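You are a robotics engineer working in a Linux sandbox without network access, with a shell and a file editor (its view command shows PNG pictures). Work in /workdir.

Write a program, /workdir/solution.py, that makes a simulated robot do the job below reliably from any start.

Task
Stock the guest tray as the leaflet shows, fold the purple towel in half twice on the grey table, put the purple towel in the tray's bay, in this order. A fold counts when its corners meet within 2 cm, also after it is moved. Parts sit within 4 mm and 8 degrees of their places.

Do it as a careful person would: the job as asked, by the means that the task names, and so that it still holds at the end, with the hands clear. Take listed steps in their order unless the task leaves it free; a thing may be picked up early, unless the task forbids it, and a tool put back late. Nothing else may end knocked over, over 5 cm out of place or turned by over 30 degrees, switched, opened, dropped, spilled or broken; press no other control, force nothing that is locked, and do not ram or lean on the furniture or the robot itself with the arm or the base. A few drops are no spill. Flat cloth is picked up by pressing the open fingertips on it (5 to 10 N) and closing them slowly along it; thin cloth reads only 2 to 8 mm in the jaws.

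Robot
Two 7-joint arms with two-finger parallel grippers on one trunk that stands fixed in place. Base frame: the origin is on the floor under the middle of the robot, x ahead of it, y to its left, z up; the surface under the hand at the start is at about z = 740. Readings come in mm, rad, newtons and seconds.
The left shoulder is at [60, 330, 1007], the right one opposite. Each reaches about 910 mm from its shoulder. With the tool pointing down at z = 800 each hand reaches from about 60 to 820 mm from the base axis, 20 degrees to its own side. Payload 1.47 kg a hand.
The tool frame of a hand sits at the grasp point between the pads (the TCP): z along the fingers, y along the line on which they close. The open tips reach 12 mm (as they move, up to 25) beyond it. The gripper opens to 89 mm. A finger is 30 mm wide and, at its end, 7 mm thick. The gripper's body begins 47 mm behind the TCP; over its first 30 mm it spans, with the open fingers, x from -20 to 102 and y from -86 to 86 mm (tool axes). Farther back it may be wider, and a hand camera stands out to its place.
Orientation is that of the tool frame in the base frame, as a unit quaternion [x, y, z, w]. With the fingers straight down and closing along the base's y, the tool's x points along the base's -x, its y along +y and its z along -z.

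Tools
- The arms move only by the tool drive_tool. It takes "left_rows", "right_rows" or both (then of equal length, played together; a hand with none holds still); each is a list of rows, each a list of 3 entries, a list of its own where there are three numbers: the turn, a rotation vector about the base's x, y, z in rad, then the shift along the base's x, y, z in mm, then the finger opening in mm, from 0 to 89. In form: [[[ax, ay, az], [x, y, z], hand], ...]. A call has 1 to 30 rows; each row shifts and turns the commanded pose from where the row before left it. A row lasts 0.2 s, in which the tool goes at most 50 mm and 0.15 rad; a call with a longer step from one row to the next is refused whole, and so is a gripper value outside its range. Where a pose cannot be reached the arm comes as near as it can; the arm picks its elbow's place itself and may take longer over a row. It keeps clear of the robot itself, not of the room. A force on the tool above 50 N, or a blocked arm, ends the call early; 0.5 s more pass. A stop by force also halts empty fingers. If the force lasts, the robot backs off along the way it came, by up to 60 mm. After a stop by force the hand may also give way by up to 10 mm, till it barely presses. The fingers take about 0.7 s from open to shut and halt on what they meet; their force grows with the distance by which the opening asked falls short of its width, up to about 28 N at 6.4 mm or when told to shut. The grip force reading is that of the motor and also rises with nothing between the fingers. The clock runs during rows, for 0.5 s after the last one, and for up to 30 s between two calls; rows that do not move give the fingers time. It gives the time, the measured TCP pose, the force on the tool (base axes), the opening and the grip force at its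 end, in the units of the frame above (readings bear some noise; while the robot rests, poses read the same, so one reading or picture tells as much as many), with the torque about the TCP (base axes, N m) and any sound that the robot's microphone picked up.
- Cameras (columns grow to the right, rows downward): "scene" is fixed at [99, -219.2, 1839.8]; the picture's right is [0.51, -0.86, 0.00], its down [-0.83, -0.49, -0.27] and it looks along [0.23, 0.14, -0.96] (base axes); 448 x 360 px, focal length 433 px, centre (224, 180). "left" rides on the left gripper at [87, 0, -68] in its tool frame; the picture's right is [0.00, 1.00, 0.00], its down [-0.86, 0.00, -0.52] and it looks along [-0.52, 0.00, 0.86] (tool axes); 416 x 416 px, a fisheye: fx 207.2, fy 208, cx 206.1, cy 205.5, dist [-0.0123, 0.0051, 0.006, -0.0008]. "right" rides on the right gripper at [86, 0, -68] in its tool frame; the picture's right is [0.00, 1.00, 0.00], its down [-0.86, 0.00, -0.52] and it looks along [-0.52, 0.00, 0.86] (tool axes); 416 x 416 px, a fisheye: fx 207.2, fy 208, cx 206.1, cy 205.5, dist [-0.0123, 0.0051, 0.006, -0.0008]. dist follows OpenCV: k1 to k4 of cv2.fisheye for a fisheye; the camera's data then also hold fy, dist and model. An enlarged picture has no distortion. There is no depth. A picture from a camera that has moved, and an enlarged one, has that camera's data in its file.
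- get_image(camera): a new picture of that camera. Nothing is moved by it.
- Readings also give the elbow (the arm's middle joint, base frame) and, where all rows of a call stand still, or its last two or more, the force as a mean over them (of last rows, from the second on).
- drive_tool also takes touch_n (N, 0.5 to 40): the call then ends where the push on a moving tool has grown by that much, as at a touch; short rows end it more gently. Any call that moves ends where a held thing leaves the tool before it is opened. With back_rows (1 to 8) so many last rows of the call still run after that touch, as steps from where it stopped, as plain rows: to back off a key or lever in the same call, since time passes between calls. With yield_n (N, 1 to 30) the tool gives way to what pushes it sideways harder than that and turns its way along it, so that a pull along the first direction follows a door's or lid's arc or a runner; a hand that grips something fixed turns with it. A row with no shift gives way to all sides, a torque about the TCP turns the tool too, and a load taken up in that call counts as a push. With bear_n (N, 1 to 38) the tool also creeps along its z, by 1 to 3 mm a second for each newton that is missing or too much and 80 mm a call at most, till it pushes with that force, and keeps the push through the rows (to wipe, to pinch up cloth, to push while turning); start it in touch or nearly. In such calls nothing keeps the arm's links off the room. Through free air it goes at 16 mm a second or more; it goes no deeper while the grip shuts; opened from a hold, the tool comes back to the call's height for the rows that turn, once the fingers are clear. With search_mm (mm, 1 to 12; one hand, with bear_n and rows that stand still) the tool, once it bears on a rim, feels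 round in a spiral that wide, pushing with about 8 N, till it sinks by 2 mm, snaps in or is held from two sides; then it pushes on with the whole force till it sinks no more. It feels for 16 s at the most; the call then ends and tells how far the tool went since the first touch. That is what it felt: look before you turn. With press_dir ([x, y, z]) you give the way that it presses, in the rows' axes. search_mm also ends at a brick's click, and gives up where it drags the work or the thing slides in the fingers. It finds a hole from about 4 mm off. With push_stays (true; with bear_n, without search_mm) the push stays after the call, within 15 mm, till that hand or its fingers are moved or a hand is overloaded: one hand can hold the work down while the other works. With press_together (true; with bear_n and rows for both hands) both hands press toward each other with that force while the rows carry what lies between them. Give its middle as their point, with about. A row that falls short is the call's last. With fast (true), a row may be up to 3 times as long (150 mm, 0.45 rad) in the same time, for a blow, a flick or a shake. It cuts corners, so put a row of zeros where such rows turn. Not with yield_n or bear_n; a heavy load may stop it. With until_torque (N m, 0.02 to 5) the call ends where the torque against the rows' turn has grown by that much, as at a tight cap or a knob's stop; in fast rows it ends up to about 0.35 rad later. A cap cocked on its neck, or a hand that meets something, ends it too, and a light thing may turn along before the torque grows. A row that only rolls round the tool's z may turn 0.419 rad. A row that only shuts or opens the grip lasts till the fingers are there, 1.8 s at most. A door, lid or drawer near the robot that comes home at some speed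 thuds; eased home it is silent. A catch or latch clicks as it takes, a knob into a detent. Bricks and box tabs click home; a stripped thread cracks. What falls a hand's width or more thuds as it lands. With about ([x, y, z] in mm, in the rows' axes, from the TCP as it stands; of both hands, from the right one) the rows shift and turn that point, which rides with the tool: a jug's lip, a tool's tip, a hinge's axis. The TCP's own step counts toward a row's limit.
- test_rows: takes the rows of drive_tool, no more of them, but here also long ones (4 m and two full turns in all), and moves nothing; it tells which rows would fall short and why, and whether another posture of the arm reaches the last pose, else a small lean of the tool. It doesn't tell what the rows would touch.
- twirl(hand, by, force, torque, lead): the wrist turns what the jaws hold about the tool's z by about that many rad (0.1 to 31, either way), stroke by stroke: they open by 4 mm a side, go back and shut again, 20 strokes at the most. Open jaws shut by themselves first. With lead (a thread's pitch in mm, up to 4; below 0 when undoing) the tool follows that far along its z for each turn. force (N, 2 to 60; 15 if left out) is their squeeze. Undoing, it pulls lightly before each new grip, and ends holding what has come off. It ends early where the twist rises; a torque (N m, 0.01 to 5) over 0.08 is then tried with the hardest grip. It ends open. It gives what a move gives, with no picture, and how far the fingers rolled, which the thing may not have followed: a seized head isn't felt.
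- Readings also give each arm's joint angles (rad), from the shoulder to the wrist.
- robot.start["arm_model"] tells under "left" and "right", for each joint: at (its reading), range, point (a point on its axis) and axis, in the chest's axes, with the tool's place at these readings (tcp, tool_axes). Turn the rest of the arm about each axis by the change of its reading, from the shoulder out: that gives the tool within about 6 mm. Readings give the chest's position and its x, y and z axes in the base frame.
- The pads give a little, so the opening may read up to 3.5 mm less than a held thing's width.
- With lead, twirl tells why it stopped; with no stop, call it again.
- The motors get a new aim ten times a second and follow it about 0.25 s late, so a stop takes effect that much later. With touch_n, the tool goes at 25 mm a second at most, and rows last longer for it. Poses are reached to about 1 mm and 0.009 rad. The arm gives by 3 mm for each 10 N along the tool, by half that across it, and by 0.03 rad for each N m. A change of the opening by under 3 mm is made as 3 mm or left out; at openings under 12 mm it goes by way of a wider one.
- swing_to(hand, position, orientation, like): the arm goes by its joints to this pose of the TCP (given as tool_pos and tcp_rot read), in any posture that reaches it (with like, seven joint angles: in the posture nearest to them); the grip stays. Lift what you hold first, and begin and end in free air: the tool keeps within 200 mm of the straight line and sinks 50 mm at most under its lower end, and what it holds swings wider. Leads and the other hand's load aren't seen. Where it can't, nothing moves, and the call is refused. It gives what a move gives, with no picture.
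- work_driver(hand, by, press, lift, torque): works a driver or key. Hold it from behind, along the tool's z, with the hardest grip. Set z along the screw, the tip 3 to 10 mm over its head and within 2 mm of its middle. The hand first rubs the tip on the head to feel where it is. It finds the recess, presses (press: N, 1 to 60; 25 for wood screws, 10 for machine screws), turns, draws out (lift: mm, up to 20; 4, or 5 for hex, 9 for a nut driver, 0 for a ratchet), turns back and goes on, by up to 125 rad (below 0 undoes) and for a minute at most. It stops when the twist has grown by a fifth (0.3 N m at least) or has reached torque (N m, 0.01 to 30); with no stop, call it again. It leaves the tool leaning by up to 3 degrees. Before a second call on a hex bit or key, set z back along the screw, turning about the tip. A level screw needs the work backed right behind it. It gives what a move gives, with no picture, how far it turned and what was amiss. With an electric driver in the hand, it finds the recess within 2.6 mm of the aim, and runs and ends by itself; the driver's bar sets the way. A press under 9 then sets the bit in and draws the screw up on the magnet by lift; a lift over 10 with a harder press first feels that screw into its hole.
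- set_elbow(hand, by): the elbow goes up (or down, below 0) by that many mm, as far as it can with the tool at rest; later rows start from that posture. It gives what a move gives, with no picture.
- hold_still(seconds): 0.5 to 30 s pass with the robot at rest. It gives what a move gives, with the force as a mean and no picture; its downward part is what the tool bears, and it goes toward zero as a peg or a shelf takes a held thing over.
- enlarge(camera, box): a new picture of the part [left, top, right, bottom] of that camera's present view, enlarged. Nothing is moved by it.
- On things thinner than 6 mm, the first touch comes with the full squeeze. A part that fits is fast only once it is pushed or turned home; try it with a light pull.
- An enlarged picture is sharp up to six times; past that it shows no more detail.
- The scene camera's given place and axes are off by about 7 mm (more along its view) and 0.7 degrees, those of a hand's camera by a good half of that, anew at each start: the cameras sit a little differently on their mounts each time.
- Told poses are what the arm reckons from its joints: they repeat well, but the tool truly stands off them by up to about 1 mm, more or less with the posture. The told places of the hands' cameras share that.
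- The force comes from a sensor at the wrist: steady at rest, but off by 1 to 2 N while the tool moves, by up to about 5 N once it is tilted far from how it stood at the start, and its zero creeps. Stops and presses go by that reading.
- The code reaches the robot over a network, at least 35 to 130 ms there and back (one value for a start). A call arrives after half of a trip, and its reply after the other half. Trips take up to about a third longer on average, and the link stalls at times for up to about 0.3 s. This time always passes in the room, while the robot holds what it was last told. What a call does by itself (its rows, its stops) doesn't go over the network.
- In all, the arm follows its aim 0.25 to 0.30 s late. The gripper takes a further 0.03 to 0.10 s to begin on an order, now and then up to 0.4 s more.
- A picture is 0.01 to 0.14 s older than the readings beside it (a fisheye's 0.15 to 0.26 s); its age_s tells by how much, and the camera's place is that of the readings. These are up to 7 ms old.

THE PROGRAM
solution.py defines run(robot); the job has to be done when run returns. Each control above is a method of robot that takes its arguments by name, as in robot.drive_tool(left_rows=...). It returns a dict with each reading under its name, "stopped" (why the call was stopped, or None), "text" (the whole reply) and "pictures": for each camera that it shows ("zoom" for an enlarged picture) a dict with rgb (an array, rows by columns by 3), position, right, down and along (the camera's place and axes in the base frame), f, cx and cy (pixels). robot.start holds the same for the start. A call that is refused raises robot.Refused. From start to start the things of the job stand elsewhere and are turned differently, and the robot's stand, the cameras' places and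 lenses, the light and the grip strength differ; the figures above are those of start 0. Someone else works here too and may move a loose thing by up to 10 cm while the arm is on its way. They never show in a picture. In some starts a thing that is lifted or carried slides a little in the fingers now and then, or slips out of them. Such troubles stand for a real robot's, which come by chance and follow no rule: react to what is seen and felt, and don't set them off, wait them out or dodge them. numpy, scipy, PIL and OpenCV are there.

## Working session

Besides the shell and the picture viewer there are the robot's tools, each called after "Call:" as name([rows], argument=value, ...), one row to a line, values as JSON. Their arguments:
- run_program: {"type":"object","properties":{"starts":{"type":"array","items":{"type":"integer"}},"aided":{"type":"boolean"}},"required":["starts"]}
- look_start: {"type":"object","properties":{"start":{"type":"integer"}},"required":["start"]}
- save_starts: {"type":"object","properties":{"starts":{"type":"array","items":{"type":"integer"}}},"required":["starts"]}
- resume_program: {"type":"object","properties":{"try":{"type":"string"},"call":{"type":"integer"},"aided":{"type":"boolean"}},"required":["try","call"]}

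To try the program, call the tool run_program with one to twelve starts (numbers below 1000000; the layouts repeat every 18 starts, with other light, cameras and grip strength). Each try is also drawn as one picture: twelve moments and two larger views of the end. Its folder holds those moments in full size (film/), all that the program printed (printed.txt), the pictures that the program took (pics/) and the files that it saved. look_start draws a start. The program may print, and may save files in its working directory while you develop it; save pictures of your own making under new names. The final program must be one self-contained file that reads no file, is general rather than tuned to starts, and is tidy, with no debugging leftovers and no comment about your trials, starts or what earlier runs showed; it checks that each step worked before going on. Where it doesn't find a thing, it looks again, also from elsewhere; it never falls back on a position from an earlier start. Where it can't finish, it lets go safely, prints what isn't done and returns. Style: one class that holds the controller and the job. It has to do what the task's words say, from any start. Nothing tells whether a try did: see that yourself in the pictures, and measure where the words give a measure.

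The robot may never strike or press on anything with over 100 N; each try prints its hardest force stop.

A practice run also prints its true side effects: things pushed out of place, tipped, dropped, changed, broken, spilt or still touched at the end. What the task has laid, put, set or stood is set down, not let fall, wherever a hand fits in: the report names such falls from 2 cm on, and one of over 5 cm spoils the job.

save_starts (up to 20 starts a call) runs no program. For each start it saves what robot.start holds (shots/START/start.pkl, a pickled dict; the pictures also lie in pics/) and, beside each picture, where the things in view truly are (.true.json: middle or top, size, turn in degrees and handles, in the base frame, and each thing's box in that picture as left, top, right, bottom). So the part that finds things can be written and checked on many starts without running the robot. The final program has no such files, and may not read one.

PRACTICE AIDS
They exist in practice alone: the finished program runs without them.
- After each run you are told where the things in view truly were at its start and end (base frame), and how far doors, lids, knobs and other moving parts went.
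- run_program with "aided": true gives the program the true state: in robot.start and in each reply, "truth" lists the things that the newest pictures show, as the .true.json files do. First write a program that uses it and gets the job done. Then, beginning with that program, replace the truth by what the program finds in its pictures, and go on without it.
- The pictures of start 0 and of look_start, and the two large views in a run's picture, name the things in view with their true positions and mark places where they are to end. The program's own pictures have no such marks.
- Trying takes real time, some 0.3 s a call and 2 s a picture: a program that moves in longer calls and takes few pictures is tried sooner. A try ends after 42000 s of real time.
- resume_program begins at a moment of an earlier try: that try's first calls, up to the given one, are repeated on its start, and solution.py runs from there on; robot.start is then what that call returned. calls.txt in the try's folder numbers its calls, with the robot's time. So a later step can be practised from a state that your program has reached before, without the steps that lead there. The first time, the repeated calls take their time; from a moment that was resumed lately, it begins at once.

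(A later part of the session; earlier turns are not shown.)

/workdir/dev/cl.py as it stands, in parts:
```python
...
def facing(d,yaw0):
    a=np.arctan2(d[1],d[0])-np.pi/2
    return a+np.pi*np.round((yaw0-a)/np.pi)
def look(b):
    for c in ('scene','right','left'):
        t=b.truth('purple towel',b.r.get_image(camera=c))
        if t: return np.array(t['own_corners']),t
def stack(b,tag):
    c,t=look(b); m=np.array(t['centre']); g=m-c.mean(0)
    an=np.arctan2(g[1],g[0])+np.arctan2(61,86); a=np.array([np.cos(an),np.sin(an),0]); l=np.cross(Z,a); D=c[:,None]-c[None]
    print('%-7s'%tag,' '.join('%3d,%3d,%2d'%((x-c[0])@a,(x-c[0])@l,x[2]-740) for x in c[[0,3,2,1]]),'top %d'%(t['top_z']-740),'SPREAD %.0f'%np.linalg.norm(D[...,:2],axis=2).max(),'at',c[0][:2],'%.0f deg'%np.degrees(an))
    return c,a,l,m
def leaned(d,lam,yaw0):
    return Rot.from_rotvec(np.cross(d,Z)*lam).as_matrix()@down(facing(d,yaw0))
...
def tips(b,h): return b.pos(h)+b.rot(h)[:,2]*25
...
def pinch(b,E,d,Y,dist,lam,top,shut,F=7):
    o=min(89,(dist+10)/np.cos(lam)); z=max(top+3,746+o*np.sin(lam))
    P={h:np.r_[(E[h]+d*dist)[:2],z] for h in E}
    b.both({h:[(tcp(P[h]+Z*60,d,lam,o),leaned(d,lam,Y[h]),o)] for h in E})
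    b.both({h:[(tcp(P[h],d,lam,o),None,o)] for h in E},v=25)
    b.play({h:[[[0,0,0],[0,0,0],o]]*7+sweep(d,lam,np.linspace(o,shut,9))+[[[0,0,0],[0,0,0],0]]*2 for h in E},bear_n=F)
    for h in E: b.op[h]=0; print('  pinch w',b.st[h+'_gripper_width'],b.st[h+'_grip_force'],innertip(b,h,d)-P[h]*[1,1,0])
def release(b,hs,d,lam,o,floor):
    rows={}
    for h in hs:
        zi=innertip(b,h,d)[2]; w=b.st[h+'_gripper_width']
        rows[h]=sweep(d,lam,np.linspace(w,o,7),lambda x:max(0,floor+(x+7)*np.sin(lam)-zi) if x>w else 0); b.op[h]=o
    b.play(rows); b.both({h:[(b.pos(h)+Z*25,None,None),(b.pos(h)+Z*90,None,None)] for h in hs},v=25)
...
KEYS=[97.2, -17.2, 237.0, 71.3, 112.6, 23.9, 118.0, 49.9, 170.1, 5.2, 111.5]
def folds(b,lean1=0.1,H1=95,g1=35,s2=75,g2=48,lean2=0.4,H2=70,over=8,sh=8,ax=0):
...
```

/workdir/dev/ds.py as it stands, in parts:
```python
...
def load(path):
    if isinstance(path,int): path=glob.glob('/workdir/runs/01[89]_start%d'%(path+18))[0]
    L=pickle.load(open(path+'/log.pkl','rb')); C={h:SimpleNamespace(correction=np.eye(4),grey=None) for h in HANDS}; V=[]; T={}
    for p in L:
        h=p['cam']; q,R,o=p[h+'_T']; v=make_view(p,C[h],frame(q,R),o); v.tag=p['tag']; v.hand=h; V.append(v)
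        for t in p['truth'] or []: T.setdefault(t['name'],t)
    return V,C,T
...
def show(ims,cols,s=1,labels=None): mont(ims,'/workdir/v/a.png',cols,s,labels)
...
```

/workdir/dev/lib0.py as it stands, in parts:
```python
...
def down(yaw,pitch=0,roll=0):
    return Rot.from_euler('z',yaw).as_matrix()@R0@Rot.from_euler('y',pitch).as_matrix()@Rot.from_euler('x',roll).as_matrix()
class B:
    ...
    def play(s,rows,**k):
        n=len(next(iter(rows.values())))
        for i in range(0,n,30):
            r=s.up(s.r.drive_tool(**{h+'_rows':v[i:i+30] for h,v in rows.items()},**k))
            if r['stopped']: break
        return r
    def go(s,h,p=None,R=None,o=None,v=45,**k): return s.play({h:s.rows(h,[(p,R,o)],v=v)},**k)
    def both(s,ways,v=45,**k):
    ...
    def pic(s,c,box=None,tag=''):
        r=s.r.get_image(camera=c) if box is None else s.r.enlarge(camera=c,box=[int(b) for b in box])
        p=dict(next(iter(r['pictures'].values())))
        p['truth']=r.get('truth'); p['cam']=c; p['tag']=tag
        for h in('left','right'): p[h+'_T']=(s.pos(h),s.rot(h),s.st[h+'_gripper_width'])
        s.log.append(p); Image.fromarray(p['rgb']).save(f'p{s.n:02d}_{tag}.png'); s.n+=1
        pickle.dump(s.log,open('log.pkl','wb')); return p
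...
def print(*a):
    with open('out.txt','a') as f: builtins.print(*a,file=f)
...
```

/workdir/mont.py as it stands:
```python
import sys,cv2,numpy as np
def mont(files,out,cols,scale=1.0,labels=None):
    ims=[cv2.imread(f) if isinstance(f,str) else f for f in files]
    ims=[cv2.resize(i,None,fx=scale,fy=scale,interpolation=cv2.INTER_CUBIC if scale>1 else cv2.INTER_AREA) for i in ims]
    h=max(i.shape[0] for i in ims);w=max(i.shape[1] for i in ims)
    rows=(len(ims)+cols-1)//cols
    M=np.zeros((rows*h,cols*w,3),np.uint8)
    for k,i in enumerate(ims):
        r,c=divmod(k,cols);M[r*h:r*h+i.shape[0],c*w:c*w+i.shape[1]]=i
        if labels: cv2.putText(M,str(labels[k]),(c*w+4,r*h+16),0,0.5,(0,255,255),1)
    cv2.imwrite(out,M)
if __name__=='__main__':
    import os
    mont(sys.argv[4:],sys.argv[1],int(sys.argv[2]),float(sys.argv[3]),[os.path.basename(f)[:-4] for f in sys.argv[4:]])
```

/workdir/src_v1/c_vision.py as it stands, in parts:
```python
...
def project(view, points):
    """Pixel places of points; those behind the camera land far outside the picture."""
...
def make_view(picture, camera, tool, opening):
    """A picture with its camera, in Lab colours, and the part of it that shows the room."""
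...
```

Call:
run_program(starts=[17,1,5], aided=true)

```text
start 17: the program ran to its end; ended at 210 s after 96 calls; force stops 0; side effects: none; picture: runs/023_start17/film.png
truly, at the start (base frame, mm): bamboo guest tray middle [460.0, -461.0, 752.0], turned 6.0 degrees; white soap dish middle [328.0, 403.0, 758.0], turned 161.0 degrees; bamboo soap rack middle [476.0, 386.0, 753.0], turned 23.0 degrees; orange guest soap middle [392.0, 319.0, 762.0], turned 168.0 degrees; blue tooth mug middle [471.0, 238.0, 790.0], turned -79.0 degrees; green guest bottle middle [473.0, 168.0, 790.0], turned -174.0 degrees; pink guest bottle middle [319.0, 116.0, 754.0], turned 102.0 degrees; yellow guest bottle middle [413.0, 167.0, 790.0], turned 47.0 degrees; purple towel middle [490.0, -85.0, 743.0], its own corners [[314.0, 37.0, 743.0], [318.0, -211.0, 743.0], [660.0, -202.0, 744.0], [661.0, 38.0, 748.0]], 100% lying open; grey table top [695.0, -70.0, 740.0], turned -90.0 degrees; tray's bay top [406.0, -466.0, 747.0], turned 6.0 degrees; toiletries board middle [416.0, 288.0, 744.0], turned -79.0 degrees; guest tray leaflet middle [760.0, -120.0, 873.0], turned -90.0 degrees
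truly, at the end (base frame, mm): bamboo guest tray middle [460.0, -461.0, 752.0], turned 6.0 degrees; white soap dish middle [328.0, 403.0, 758.0], turned 161.0 degrees; bamboo soap rack middle [476.0, 386.0, 753.0], turned 23.0 degrees; orange guest soap middle [392.0, 319.0, 762.0], turned 168.0 degrees; blue tooth mug middle [471.0, 238.0, 790.0], turned -79.0 degrees; green guest bottle middle [473.0, 168.0, 790.0], turned -174.0 degrees; pink guest bottle middle [319.0, 116.0, 754.0], turned 102.0 degrees; yellow guest bottle middle [413.0, 167.0, 790.0], turned 47.0 degrees; purple towel middle [412.0, -453.0, 764.0], its own corners [[447.0, -373.0, 750.0], [442.0, -374.0, 772.0], [457.0, -369.0, 763.0], [451.0, -375.0, 755.0]], 24% lying open; grey table top [695.0, -70.0, 740.0], turned -90.0 degrees; tray's bay top [406.0, -466.0, 747.0], turned 6.0 degrees; toiletries board middle [416.0, 288.0, 744.0], turned -79.0 degrees

start 1: the program ran to its end; ended at 210 s after 86 calls; force stops 0; side effects: none; picture: runs/023_start1/film.png
truly, at the start (base frame, mm): bamboo guest tray middle [473.0, -526.0, 752.0], turned 17.0 degrees; white soap dish middle [354.0, 349.0, 758.0], turned 50.0 degrees; bamboo soap rack middle [444.0, 246.0, 753.0], turned -93.0 degrees; orange guest soap middle [375.0, 219.0, 762.0], turned -3.0 degrees; blue tooth mug middle [401.0, 135.0, 790.0], turned -139.0 degrees; green guest bottle middle [319.0, 114.0, 790.0], turned 174.0 degrees; pink guest bottle middle [359.0, 66.0, 790.0], turned 172.0 degrees; yellow guest bottle middle [480.0, 401.0, 754.0], turned -3.0 degrees; purple towel middle [492.0, -101.0, 743.0], its own corners [[322.0, 28.0, 743.0], [315.0, -220.0, 743.0], [658.0, -226.0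, 743.0], [666.0, 15.0, 756.0]], 100% lying open; grey table top [695.0, -120.0, 740.0], turned -90.0 degrees; tray's bay top [421.0, -542.0, 747.0], turned 17.0 degrees; toiletries board middle [395.0, 214.0, 744.0], turned -93.0 degrees; guest tray leaflet middle [760.0, -170.0, 873.0], turned -90.0 degrees
truly, at the end (base frame, mm): bamboo guest tray middle [473.0, -526.0, 752.0], turned 17.0 degrees; white soap dish middle [354.0, 349.0, 758.0], turned 50.0 degrees; bamboo soap rack middle [444.0, 246.0, 753.0], turned -93.0 degrees; orange guest soap middle [375.0, 219.0, 762.0], turned -3.0 degrees; blue tooth mug middle [401.0, 135.0, 790.0], turned -139.0 degrees; green guest bottle middle [319.0, 114.0, 790.0], turned 174.0 degrees; pink guest bottle middle [359.0, 66.0, 790.0], turned 172.0 degrees; yellow guest bottle middle [480.0, 401.0, 754.0], turned -3.0 degrees; purple towel middle [428.0, -532.0, 764.0], its own corners [[442.0, -452.0, 750.0], [432.0, -442.0, 786.0], [450.0, -443.0, 776.0], [451.0, -450.0, 764.0]], 24% lying open; grey table top [695.0, -120.0, 740.0], turned -90.0 degrees; tray's bay top [421.0, -542.0, 747.0], turned 17.0 degrees; toiletries board middle [395.0, 214.0, 744.0], turned -93.0 degrees

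start 5: the program ran to its end; ended at 228 s after 103 calls; force stops 0; side effects: gt yellow on the floor; picture: runs/023_start5/film.png
truly, at the start (base frame, mm): bamboo guest tray middle [490.0, -386.0, 752.0], turned -174.0 degrees; white soap dish middle [343.0, 423.0, 758.0], turned -40.0 degrees; bamboo soap rack middle [352.0, 227.0, 753.0], turned 136.0 degrees; orange guest soap middle [305.0, 338.0, 760.0], turned -6.0 degrees; blue tooth mug middle [482.0, 390.0, 790.0], turned 20.0 degrees; green guest bottle middle [389.0, 330.0, 790.0], turned 67.0 degrees; pink guest bottle middle [470.0, 508.0, 754.0], turned 180.0 degrees; yellow guest bottle middle [367.0, 98.0, 758.0], turned -179.0 degrees; purple towel middle [500.0, -7.0, 744.0], its own corners [[326.0, 116.0, 743.0], [327.0, -131.0, 743.0], [666.0, -126.0, 756.0], [667.0, 115.0, 759.0]], 100% lying open; grey table top [695.0, -20.0, 740.0], turned -90.0 degrees; tray's bay top [544.0, -380.0, 747.0], turned -174.0 degrees; toiletries board middle [400.0, 310.0, 744.0], turned -90.0 degrees; guest tray leaflet middle [760.0, -70.0, 873.0], turned -90.0 degrees
truly, at the end (base frame, mm): bamboo guest tray middle [490.0, -386.0, 752.0], turned -174.0 degrees; white soap dish middle [343.0, 423.0, 758.0], turned -40.0 degrees; bamboo soap rack middle [352.0, 227.0, 753.0], turned 136.0 degrees; orange guest soap middle [305.0, 338.0, 760.0], turned -6.0 degrees; blue tooth mug middle [482.0, 390.0, 790.0], turned 20.0 degrees; green guest bottle middle [389.0, 330.0, 790.0], turned 67.0 degrees; pink guest bottle middle [470.0, 508.0, 754.0], turned 180.0 degrees; yellow guest bottle middle [343.0, 157.0, 14.0], turned 113.0 degrees; purple towel middle [536.0,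 -409.0, 773.0], its own corners [[494.0, -481.0, 750.0], [493.0, -465.0, 774.0], [494.0, -467.0, 756.0], [473.0, -450.0, 750.0]], 18% lying open; grey table top [695.0, -20.0, 740.0], turned -90.0 degrees; tray's bay top [544.0, -380.0, 747.0], turned -174.0 degrees; toiletries board middle [400.0, 310.0, 744.0], turned -90.0 degrees
```

```bash
cd /workdir; for r in runs/023_*; do echo $r; sed -n '/fold_towel/,$p' $r/out.txt | cut -c1-230; done
```

```text
runs/023_start1
fold_towel  [t33 c23 cpu38]
 look_at_towel  [t33 c23 cpu38]
    pic14 towel [ 492.6 -100.5  740. ] yaw -2 r0.97 size [348.4 247.4] err [[2, 0], [0, 3], [2, 0], [4, -1]]
 arrange_towel  [t69 c27 cpu38]
 look_at_towel  [t84 c31 cpu39]
    pic16 towel [ 452.6 -159.1  740. ] yaw 2 r0.96 size [349.6 248.6] err [[1, -2], [0, 1], [2, 1], [-1, -1]]
 arrange_towel  [t93 c35 cpu39]
 fold_near  [t93 c35 cpu40]
  pinch 35 0 1 [t93 c35 cpu40]
    compare [[-2.0, 0.0], [-2.0, -0.0]]
    hold [(4.7, 15.7, 768), (5.2, 15.6, 768)]
    hold [(4.7, 16.2, 776), (5.2, 15.2, 778)]
  release 47 7 [t111 c42 cpu40]
 look_at_towel  [t115 c44 cpu40]
    pic20 towel [ 353.3 -159.8  740. ] yaw -0 r0.96 size [144.  254.4] c0 err [3.6 8.5] HALF left [6. 7. 9.] right [-3.  9. 12.] top 16
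 fold_left  [t120 c48 cpu40]
  pinch 48 2 [t125 c49 cpu40]
    compare [[-2.0, 1.0]]
    hold [(12.5, 20.6, 771)]
    hold [(10.9, 17.5, 791)]
  release 68 14 [t139 c54 cpu40]
 look_at_towel  [t142 c56 cpu40]
    pic23 towel [366.6 -98.8 740. ] yaw 0 r0.93 size [176.2 130.3] c0 err [ 5.4 12.5]   0,  0, 3   4,  8, 7   7, 13,14   7,  1,26 top 39 SPREAD 15 at [278. -46.] -0deg
stow_towel  [t150 c60 cpu41]
 pinch 58 4 [t155 c61 cpu41]
    compare [[-6.0, 2.0]]
    hold [(22.1, 21.7, 776)]
    hold [(18.5, 17.8, 1014)]
 search tray right [t173 c68 cpu41]
    pic28 tray [ 473.4 -525.8  740. ] yaw 17 r0.32 err [0.4 0.2] tilt 0/0 yaw 0.1
 release 9 [t191 c75 cpu42]
    pic31 towel [ 427.5 -527.8  740. ] yaw 22 r0.85 size [126.8 172.4] c0 err [-97.4 -23.3]   0,  0,10   1,  9,24  -4, 11,36 -13, -4,46 top 46 SPREAD 21 at [ 442. -452.] -65deg BAY mid [-45.   7.  24.] c0 [-8. 80. 10.] turn 8
let_go left [t204 c83 cpu43]
let_go right [t205 c84 cpu43]
END t210 calls 86 pics 32 cpu 43 left bulges 409 463
runs/023_start17
fold_towel  [t31 c23 cpu38]
 look_at_towel  [t31 c23 cpu38]
    pic14 towel [491.3 -84.3 740. ] yaw 1 r0.97 size [347.9 247.2] err [[4, -1], [2, 0], [5, 0], [1, 1]]
 arrange_towel  [t67 c27 cpu38]
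 look_at_towel  [t84 c32 cpu38]
    pic16 towel [457.  -84.6 740. ] yaw 0 r0.98 size [348.1 246.5] err [[4, -2], [2, 0], [3, 1], [-2, 0]]
 arrange_towel  [t95 c36 cpu39]
 fold_near  [t95 c36 cpu39]
  pinch 35 0 1 [t95 c36 cpu39]
    compare [[-0.0, 0.0], [-3.0, 0.0]]
    hold [(4.8, 19.6, 768), (5.3, 16.7, 768)]
    hold [(4.8, 18.6, 777), (5.3, 16.9, 777)]
  release 47 7 [t112 c43 cpu39]
 look_at_towel  [t116 c45 cpu39]
    pic20 towel [358.5 -81.1 740. ] yaw -1 r0.97 size [142. 251.] c0 err [5.  5.7] HALF left [ 4.  3. 10.] right [-3.  6.  8.] top 15
 fold_left  [t120 c49 cpu40]
  pinch 48 2 [t124 c50 cpu40]
    compare [[-1.0, -0.0]]
    hold [(9.2, 21.0, 773)]
    hold [(8.7, 19.0, 790)]
  release 68 14 [t138 c55 cpu40]
 look_at_towel  [t141 c57 cpu40]
    pic23 towel [370.8 -14.9 740. ] yaw 1 r0.93 size [172.3 130.1] c0 err [ 1.9 12.5]   0,  0, 3   3,  2, 8   4, 12,16   1, -4,27 top 38 SPREAD 17 at [285.  36.] 1deg
stow_towel  [t149 c61 cpu40]
 pinch 58 4 [t152 c62 cpu40]
    compare [[-5.0, -1.0]]
    hold [(23.2, 21.1, 774)]
    hold [(17.1, 19.5, 1013)]
 search tray right [t170 c69 cpu40]
    pic28 tray [ 461.5 -461.3  740. ] yaw 6 r0.35 err [ 1.5 -0.3] tilt 0/0 yaw 0.1
    lay tips [ -2.  49. 144.] corners [[-3.0, 80.0, 76.0], [35.0, 78.0, 108.0], [19.0, 82.0, 79.0], [10.0, 76.0, 78.0]] mid [ -1.  18. 114.]
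    lay tips [ -3.  49. 118.] corners [[-8.0, 82.0, 50.0], [32.0, 78.0, 81.0], [16.0, 83.0, 53.0], [8.0, 77.0, 52.0]] mid [-5. 18. 88.]
    lay tips [-18.  50.  81.] corners [[-10.0, 81.0, 13.0], [19.0, 79.0, 46.0], [7.0, 82.0, 17.0], [-0.0, 76.0, 16.0]] mid [-16.  15.  56.]
    lay tips [-46.  52.  49.] corners [[-9.0, 85.0, 10.0], [-4.0, 84.0, 26.0], [7.0, 90.0, 21.0], [-1.0, 84.0, 14.0]] mid [-34.  13.  36.]
    lay tips [-62.  55.  24.] corners [[-6.0, 83.0, 10.0], [-10.0, 81.0, 36.0], [7.0, 85.0, 23.0], [-2.0, 81.0, 16.0]] mid [-44.  14.  26.]
 release 9 [t191 c85 cpu42]
    pic36 towel [ 414.2 -454.3  740. ] yaw 9 r0.86 size [127.2 161.9] c0 err [-105.1  -14.1]   0,  0,10   2,  3,15  -2, 10,23   0, -5,32 top 52 SPREAD 16 at [ 447. -373.] -80deg BAY mid [-48.  14.  24.] c0 [-5. 89. 10.] turn 4
let_go left [t204 c93 cpu42]
let_go right [t205 c94 cpu42]
END t210 calls 96 pics 37 cpu 42 left bulges 418 489
runs/023_start5
fold_towel  [t30 c23 cpu38]
 look_at_towel  [t30 c23 cpu38]
    pic14 towel [502.5  -7.8 740. ] yaw 0 r0.97 size [350.5 245.3] err [[4, -4], [2, 0], [9, 0], [10, -2]]
 arrange_towel  [t66 c27 cpu38]
 look_at_towel  [t80 c31 cpu39]
    pic16 towel [463.8 -82.5 740. ] yaw -2 r0.88 size [343.4 256.7] err [[0, -4], [5, -3], [1, -2], [1, -5]]
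 arrange_towel  [t89 c35 cpu39]
 look_at_towel  [t103 c39 cpu39]
    pic18 towel [458.9 -92.3 740. ] yaw -1 r0.87 size [345.7 254.9] err [[-1, -5], [6, -3], [1, -2], [1, -3]]
 arrange_towel  [t112 c43 cpu40]
 fold_near  [t112 c43 cpu40]
  pinch 35 0 1 [t112 c43 cpu40]
    compare [[-1.0, 0.0], [-2.0, -1.0]]
    hold [(4.7, 21.1, 768), (4.7, 23.9, 768)]
    hold [(4.3, 21.8, 795), (4.7, 24.3, 777)]
  release 47 7 [t128 c50 cpu40]
 look_at_towel  [t133 c52 cpu40]
    pic22 towel [369.1 -88.9 740. ] yaw -8 r0.92 size [146.3 252.7] c0 err [20.3  6.5] HALF left [34.  7. 48.] right [-2. 17. 13.] top 51
 fold_left  [t137 c56 cpu40]
  pinch 48 2 [t142 c57 cpu40]
    compare [[-1.0, 0.0]]
    hold [(9.0, 21.8, 771)]
    hold [(7.4, 19.3, 790)]
  release 68 14 [t155 c62 cpu41]
 look_at_towel  [t158 c64 cpu41]
    pic25 towel [384.5 -32.5 740. ] yaw -5 r0.85 size [172.8 133.1] c0 err [ 6.  -7.5]   0,  0, 3  31,  8,41   9, -5,40  17, -9,65 top 65 SPREAD 32 at [304.  37.] -9deg
stow_towel  [t166 c68 cpu41]
 pinch 58 4 [t170 c69 cpu41]
    compare [[2.0, 2.0]]
    hold [(10.1, 22.5, 783)]
    hold [(10.1, 22.4, 1013)]
 search tray right [t188 c76 cpu41]
    pic30 tray [ 490.4 -385.4  740. ] yaw -174 r0.32 err [0.4 0.6] tilt 0/0 yaw -0.3
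    lay tips [ -3.  47. 144.] corners [[5.0, 93.0, 25.0], [30.0, 69.0, 88.0], [7.0, 75.0, 73.0], [20.0, 63.0, 14.0]] mid [-16.  29.  84.]
    lay tips [ -3.  50. 118.] corners [[5.0, 95.0, 10.0], [28.0, 71.0, 61.0], [5.0, 78.0, 47.0], [20.0, 64.0, 10.0]] mid [-18.  29.  63.]
    lay tips [-18.  50.  81.] corners [[8.0, 95.0, 10.0], [28.0, 71.0, 41.0], [21.0, 79.0, 27.0], [21.0, 64.0, 10.0]] mid [-25.  26.  41.]
    lay tips [-46.  53.  51.] corners [[10.0, 96.0, 10.0], [18.0, 77.0, 41.0], [19.0, 81.0, 23.0], [22.0, 64.0, 10.0]] mid [-33.  26.  33.]
    lay tips [-62.  54.  30.] corners [[10.0, 95.0, 10.0], [1.0, 79.0, 43.0], [8.0, 81.0, 19.0], [24.0, 63.0, 10.0]] mid [-42.  28.  27.]
 release 9 [t209 c92 cpu42]
    pic38 towel [ 534.6 -410.6  740. ] yaw -6 r0.82 size [137.7 129.6] c0 err [-11.6 136.4]   0,  0,10  29, 23,10  13,  1,16  15,  2,34 top 65 SPREAD 37 at [ 494. -481.] 85deg BAY mid [-43.  28.  33.] c0 [ 6. 95. 10.] turn -10
let_go left [t222 c100 cpu43]
let_go right [t223 c101 cpu43]
END t228 calls 103 pics 39 cpu 43 left bulges 513 512
```

```bash
cd /workdir && ls runs/023_start17/pics | head -100 | tr '\n' ' '; cd runs/023_start17/pics; python3 /workdir/mont.py /workdir/v/a.png 4 0.75 $(ls *.png | sed -n '18,37p' | grep -v xx | sed -n '1p;2p;3p;5p;6p;8p;9p;13p;15p;16p;17p;19p')
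```

```text
000_left.json 000_left.png 000_right.json 000_right.png 000_scene.json 000_scene.png 004_left.json 004_left.png 009_left.json 009_left.png 010_right.json 010_right.png 013_left.json 013_left.png 014_right.json 014_right.png 016_left.json 016_left.png 017_right.json 017_right.png 020_left.json 020_left.png 021_right.json 021_right.png 023_left.json 023_left.png 024_right.json 024_right.png 027_left.json 027_left.png 028_right.json 028_right.png 032_left.json 032_left.png 033_right.json 033_right.png 044_left.json 044_left.png 045_right.json 045_right.png 050_left.json 050_left.png 051_right.json 051_right.png 061_left.json 061_left.png 062_right.json 062_right.png 067_right.json 067_right.png 076_left.json 076_left.png 077_right.json 077_right.png 082_right.json 082_right.png 087_right.json 087_right.png 089_right.json 089_right.png 091_right.json 091_right.png 094_right.json 094_right.png 096_right.json 096_right.png 098_right.json 098_right.png 100_right.json 100_right.png 102_right.json 102_right.png 105_right.json 105_right.png 109_right.json 109_right.png 111_right.json 111_right.png 114_right.json 114_right.png 
```

View /workdir/v/a.png

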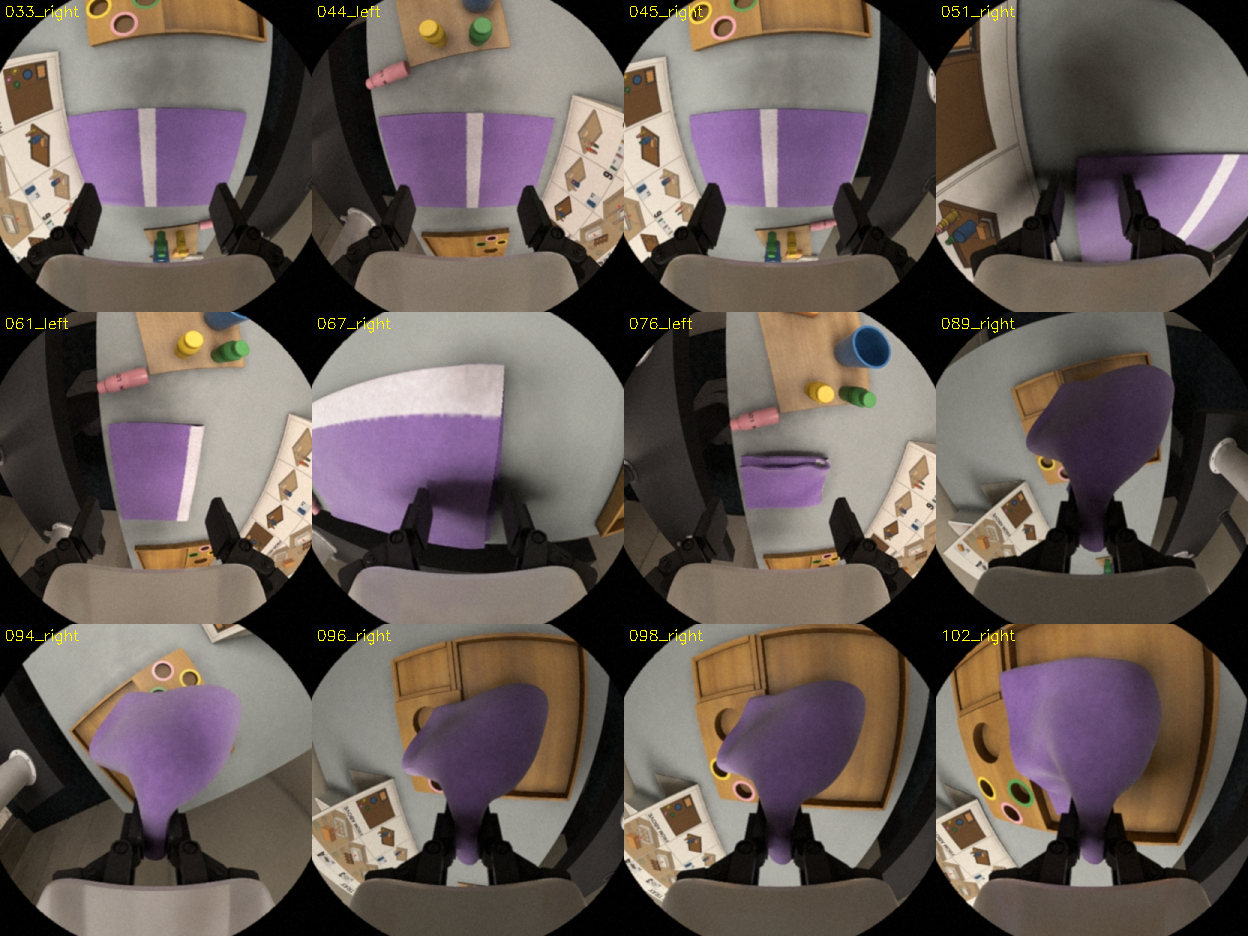

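```bash
cd /workdir && cat > dev/crop.py <<'E'
exec(open('/workdir/dev/ds.py').read())
def views(run):
    f=open(run+'/views.pkl','rb'); out=[]
    while True:
        try: out.append(pickle.load(f))
        except EOFError: return out
def mv(d):
    cam=SimpleNamespace(correction=d['correction'],grey=d['grey']); v=make_view(d['picture'],cam,d['tool'],d['width']); v.d=d; return v
def crop(d,point,half=70,size=312):
    v=mv(d); u=project(v,np.array(point,float)); im=np.ascontiguousarray(d['picture']['rgb'][...,::-1])
    return cv2.resize(cv2.getRectSubPix(im,(2*half,2*half),tuple(map(float,u))),(size,size),interpolation=cv2.INTER_CUBIC)
E
OMP_NUM_THREADS=1 python3 - <<'E'
exec(open('/workdir/dev/crop.py').read())
ims=[]
for r in('runs/023_start17','runs/023_start1'):
    D=views(r)
    for d in [D[22],D[23],D[24]]+D[-3:]: ims.append(crop(d,d['truth']['purple towel']['centre'],75 if d is not D[24] else 170,400))
show(ims,3)
E
```

```text
(no output)
```

View /workdir/v/a.png

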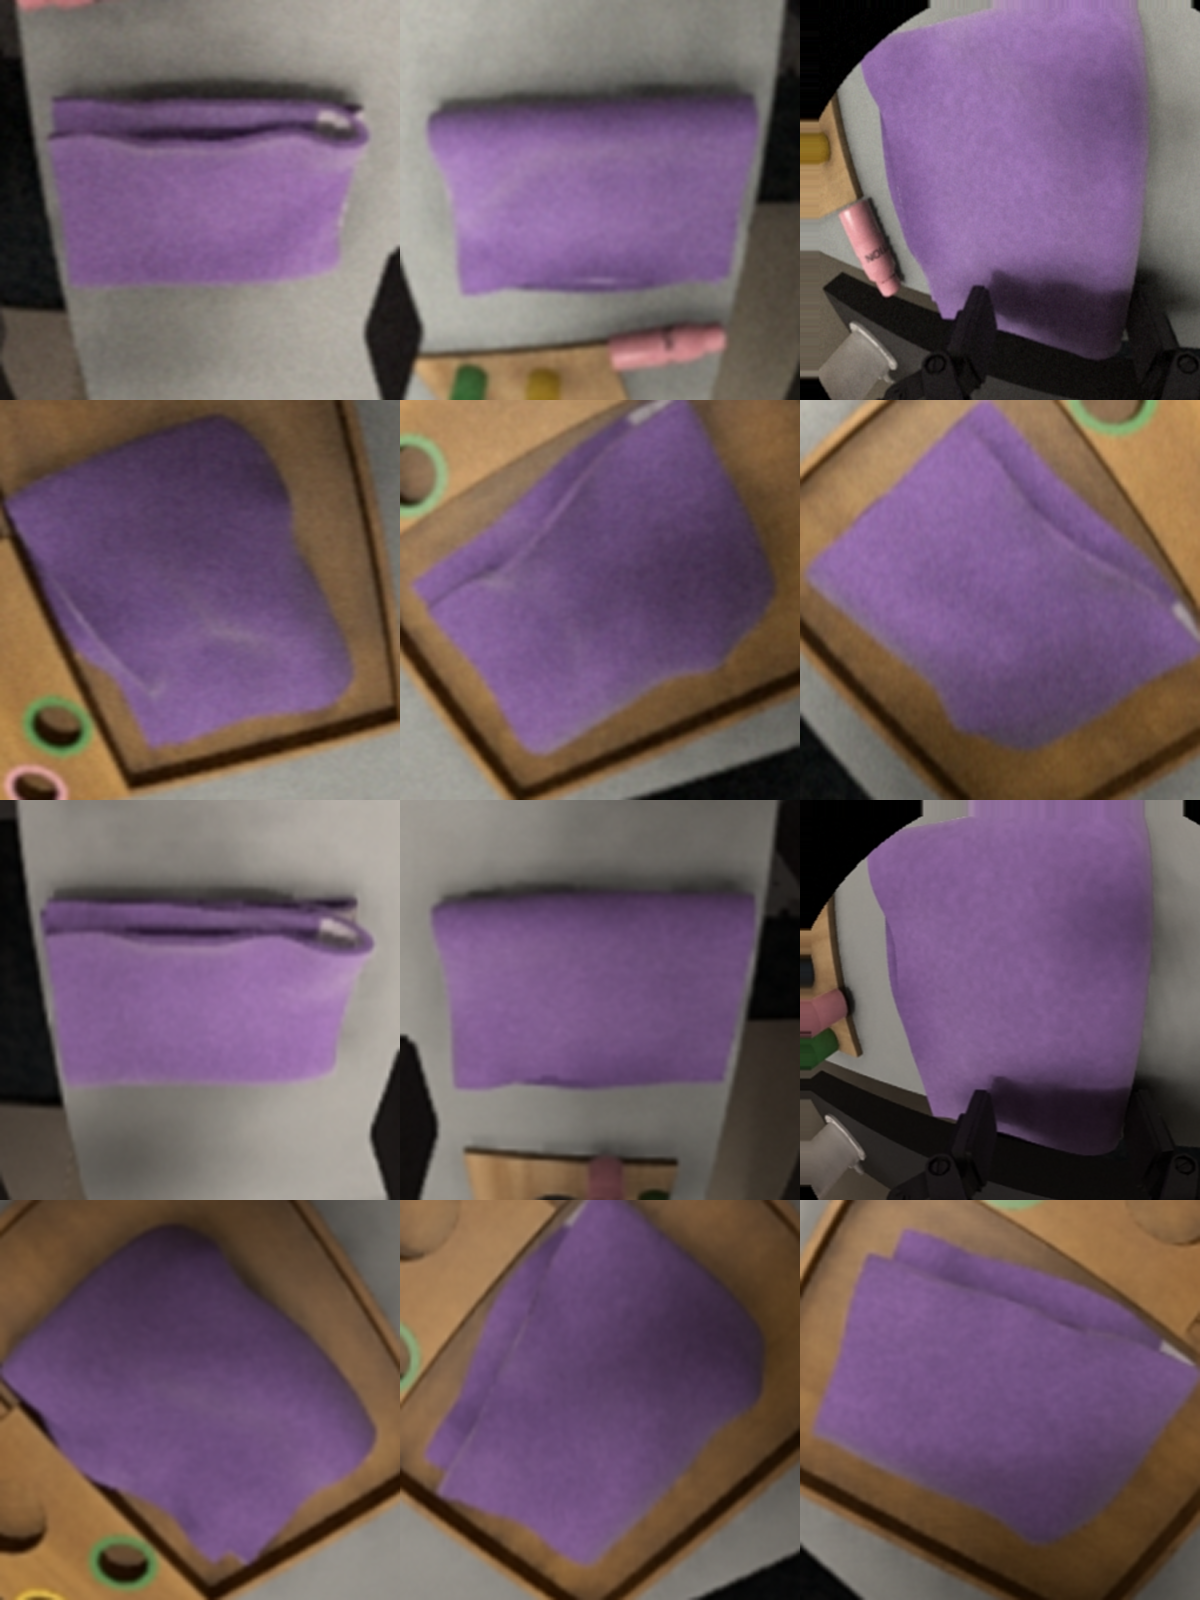

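```bash
cd /workdir && cat > dev/e13.py <<'E'
def carry2(b,S,kind,s,dist,lam,tag,shift,pat=False,drag=0):
    c,a,l,m=S; h='right'; left=((c-m)@l).max()+2; near=((c-m)@a).min()-1
    if kind=='open': d=-l; e=m+a*(near+s)+l*left; L=122-dist; Y={h:-np.pi}
    if kind=='spine': d=l; e=m+a*(s-86)-l*59; L=122-dist; Y={h:-np.pi}
    if kind=='near': d=a; e=m+a*near+l*(left-s); L=172-dist; Y={h:-1.5*np.pi}
    Lb=L+22
    pinch(b,{h:e},d,Y,dist,lam,769,17); p=tips(b,h)
    def W(u,z):
        R=leaned(d,lam,Y[h]); return (p+d*u+Z*z-R[:,2]*25,R,None)
    b.both({h:[W(L*0.2,L*0.6),W(L*0.7,Lb+5),W(L*0.9,Lb+45)]},v=20); print('  w',b.st[h+'_gripper_width']); b.pic(h,[56,80,356,380],tag+'lift')
    c,t=look(b); print('  hang',(np.array(list(c)+[t['centre']])-tips(b,h)).round().astype(int).tolist())
    p=p+shift
    b.both({h:[W(L-4+drag,Lb+39),W(L-4+drag,Lb+12),W(0.69*L+0.6*drag,0.72*Lb),W(0.27*L+0.3*drag,0.35*Lb),W(0,3)]},v=20)
    release(b,Y,d,lam,min(89,(dist+12)/np.cos(lam)),742)
    b.go(h,np.r_[(m+shift)[:2],880],down(-np.pi)); b.pic(h,[56,80,356,380],tag+'end')
    S=stack(b,tag)
    if pat:
        c,a,l,m=S
        b.go(h,np.r_[(m-a*40)[:2],790],down(facing(l,-np.pi)),70); b.play({h:[[[0,0,0],[0,0,0],70]]*10},bear_n=5); b.go(h,np.r_[m[:2],880]); S=stack(b,tag+'pat')
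    return S
def run(robot):
    b=B(robot); k=KEYS.index(round(float(b.st['pictures']['scene']['position'][0]),1)); t0=time.time()
    C=[('open',30,35,.25),('open',30,45,.22),('open',30,55,.2),('open',50,45,.22),('open',20,45,.22),('open',75,45,.22),('near',30,45,.22),('near',60,45,.22),('spine',20,58,.25),('spine',32,52,.25),('spine',32,58,.25)][k]
    print(C,k==10)
    S=folds(b,sh=10,lean2=0.3)
    for tag in 'ABC': S=carry2(b,S,*C,tag,np.array([30.,-25,0])*(tag=='A'),k==10)
    print('t',int(time.time()-t0))
E
cat dev/lib0.py dev/cl.py dev/e13.py > solution.py
```

```text
(no output)
```

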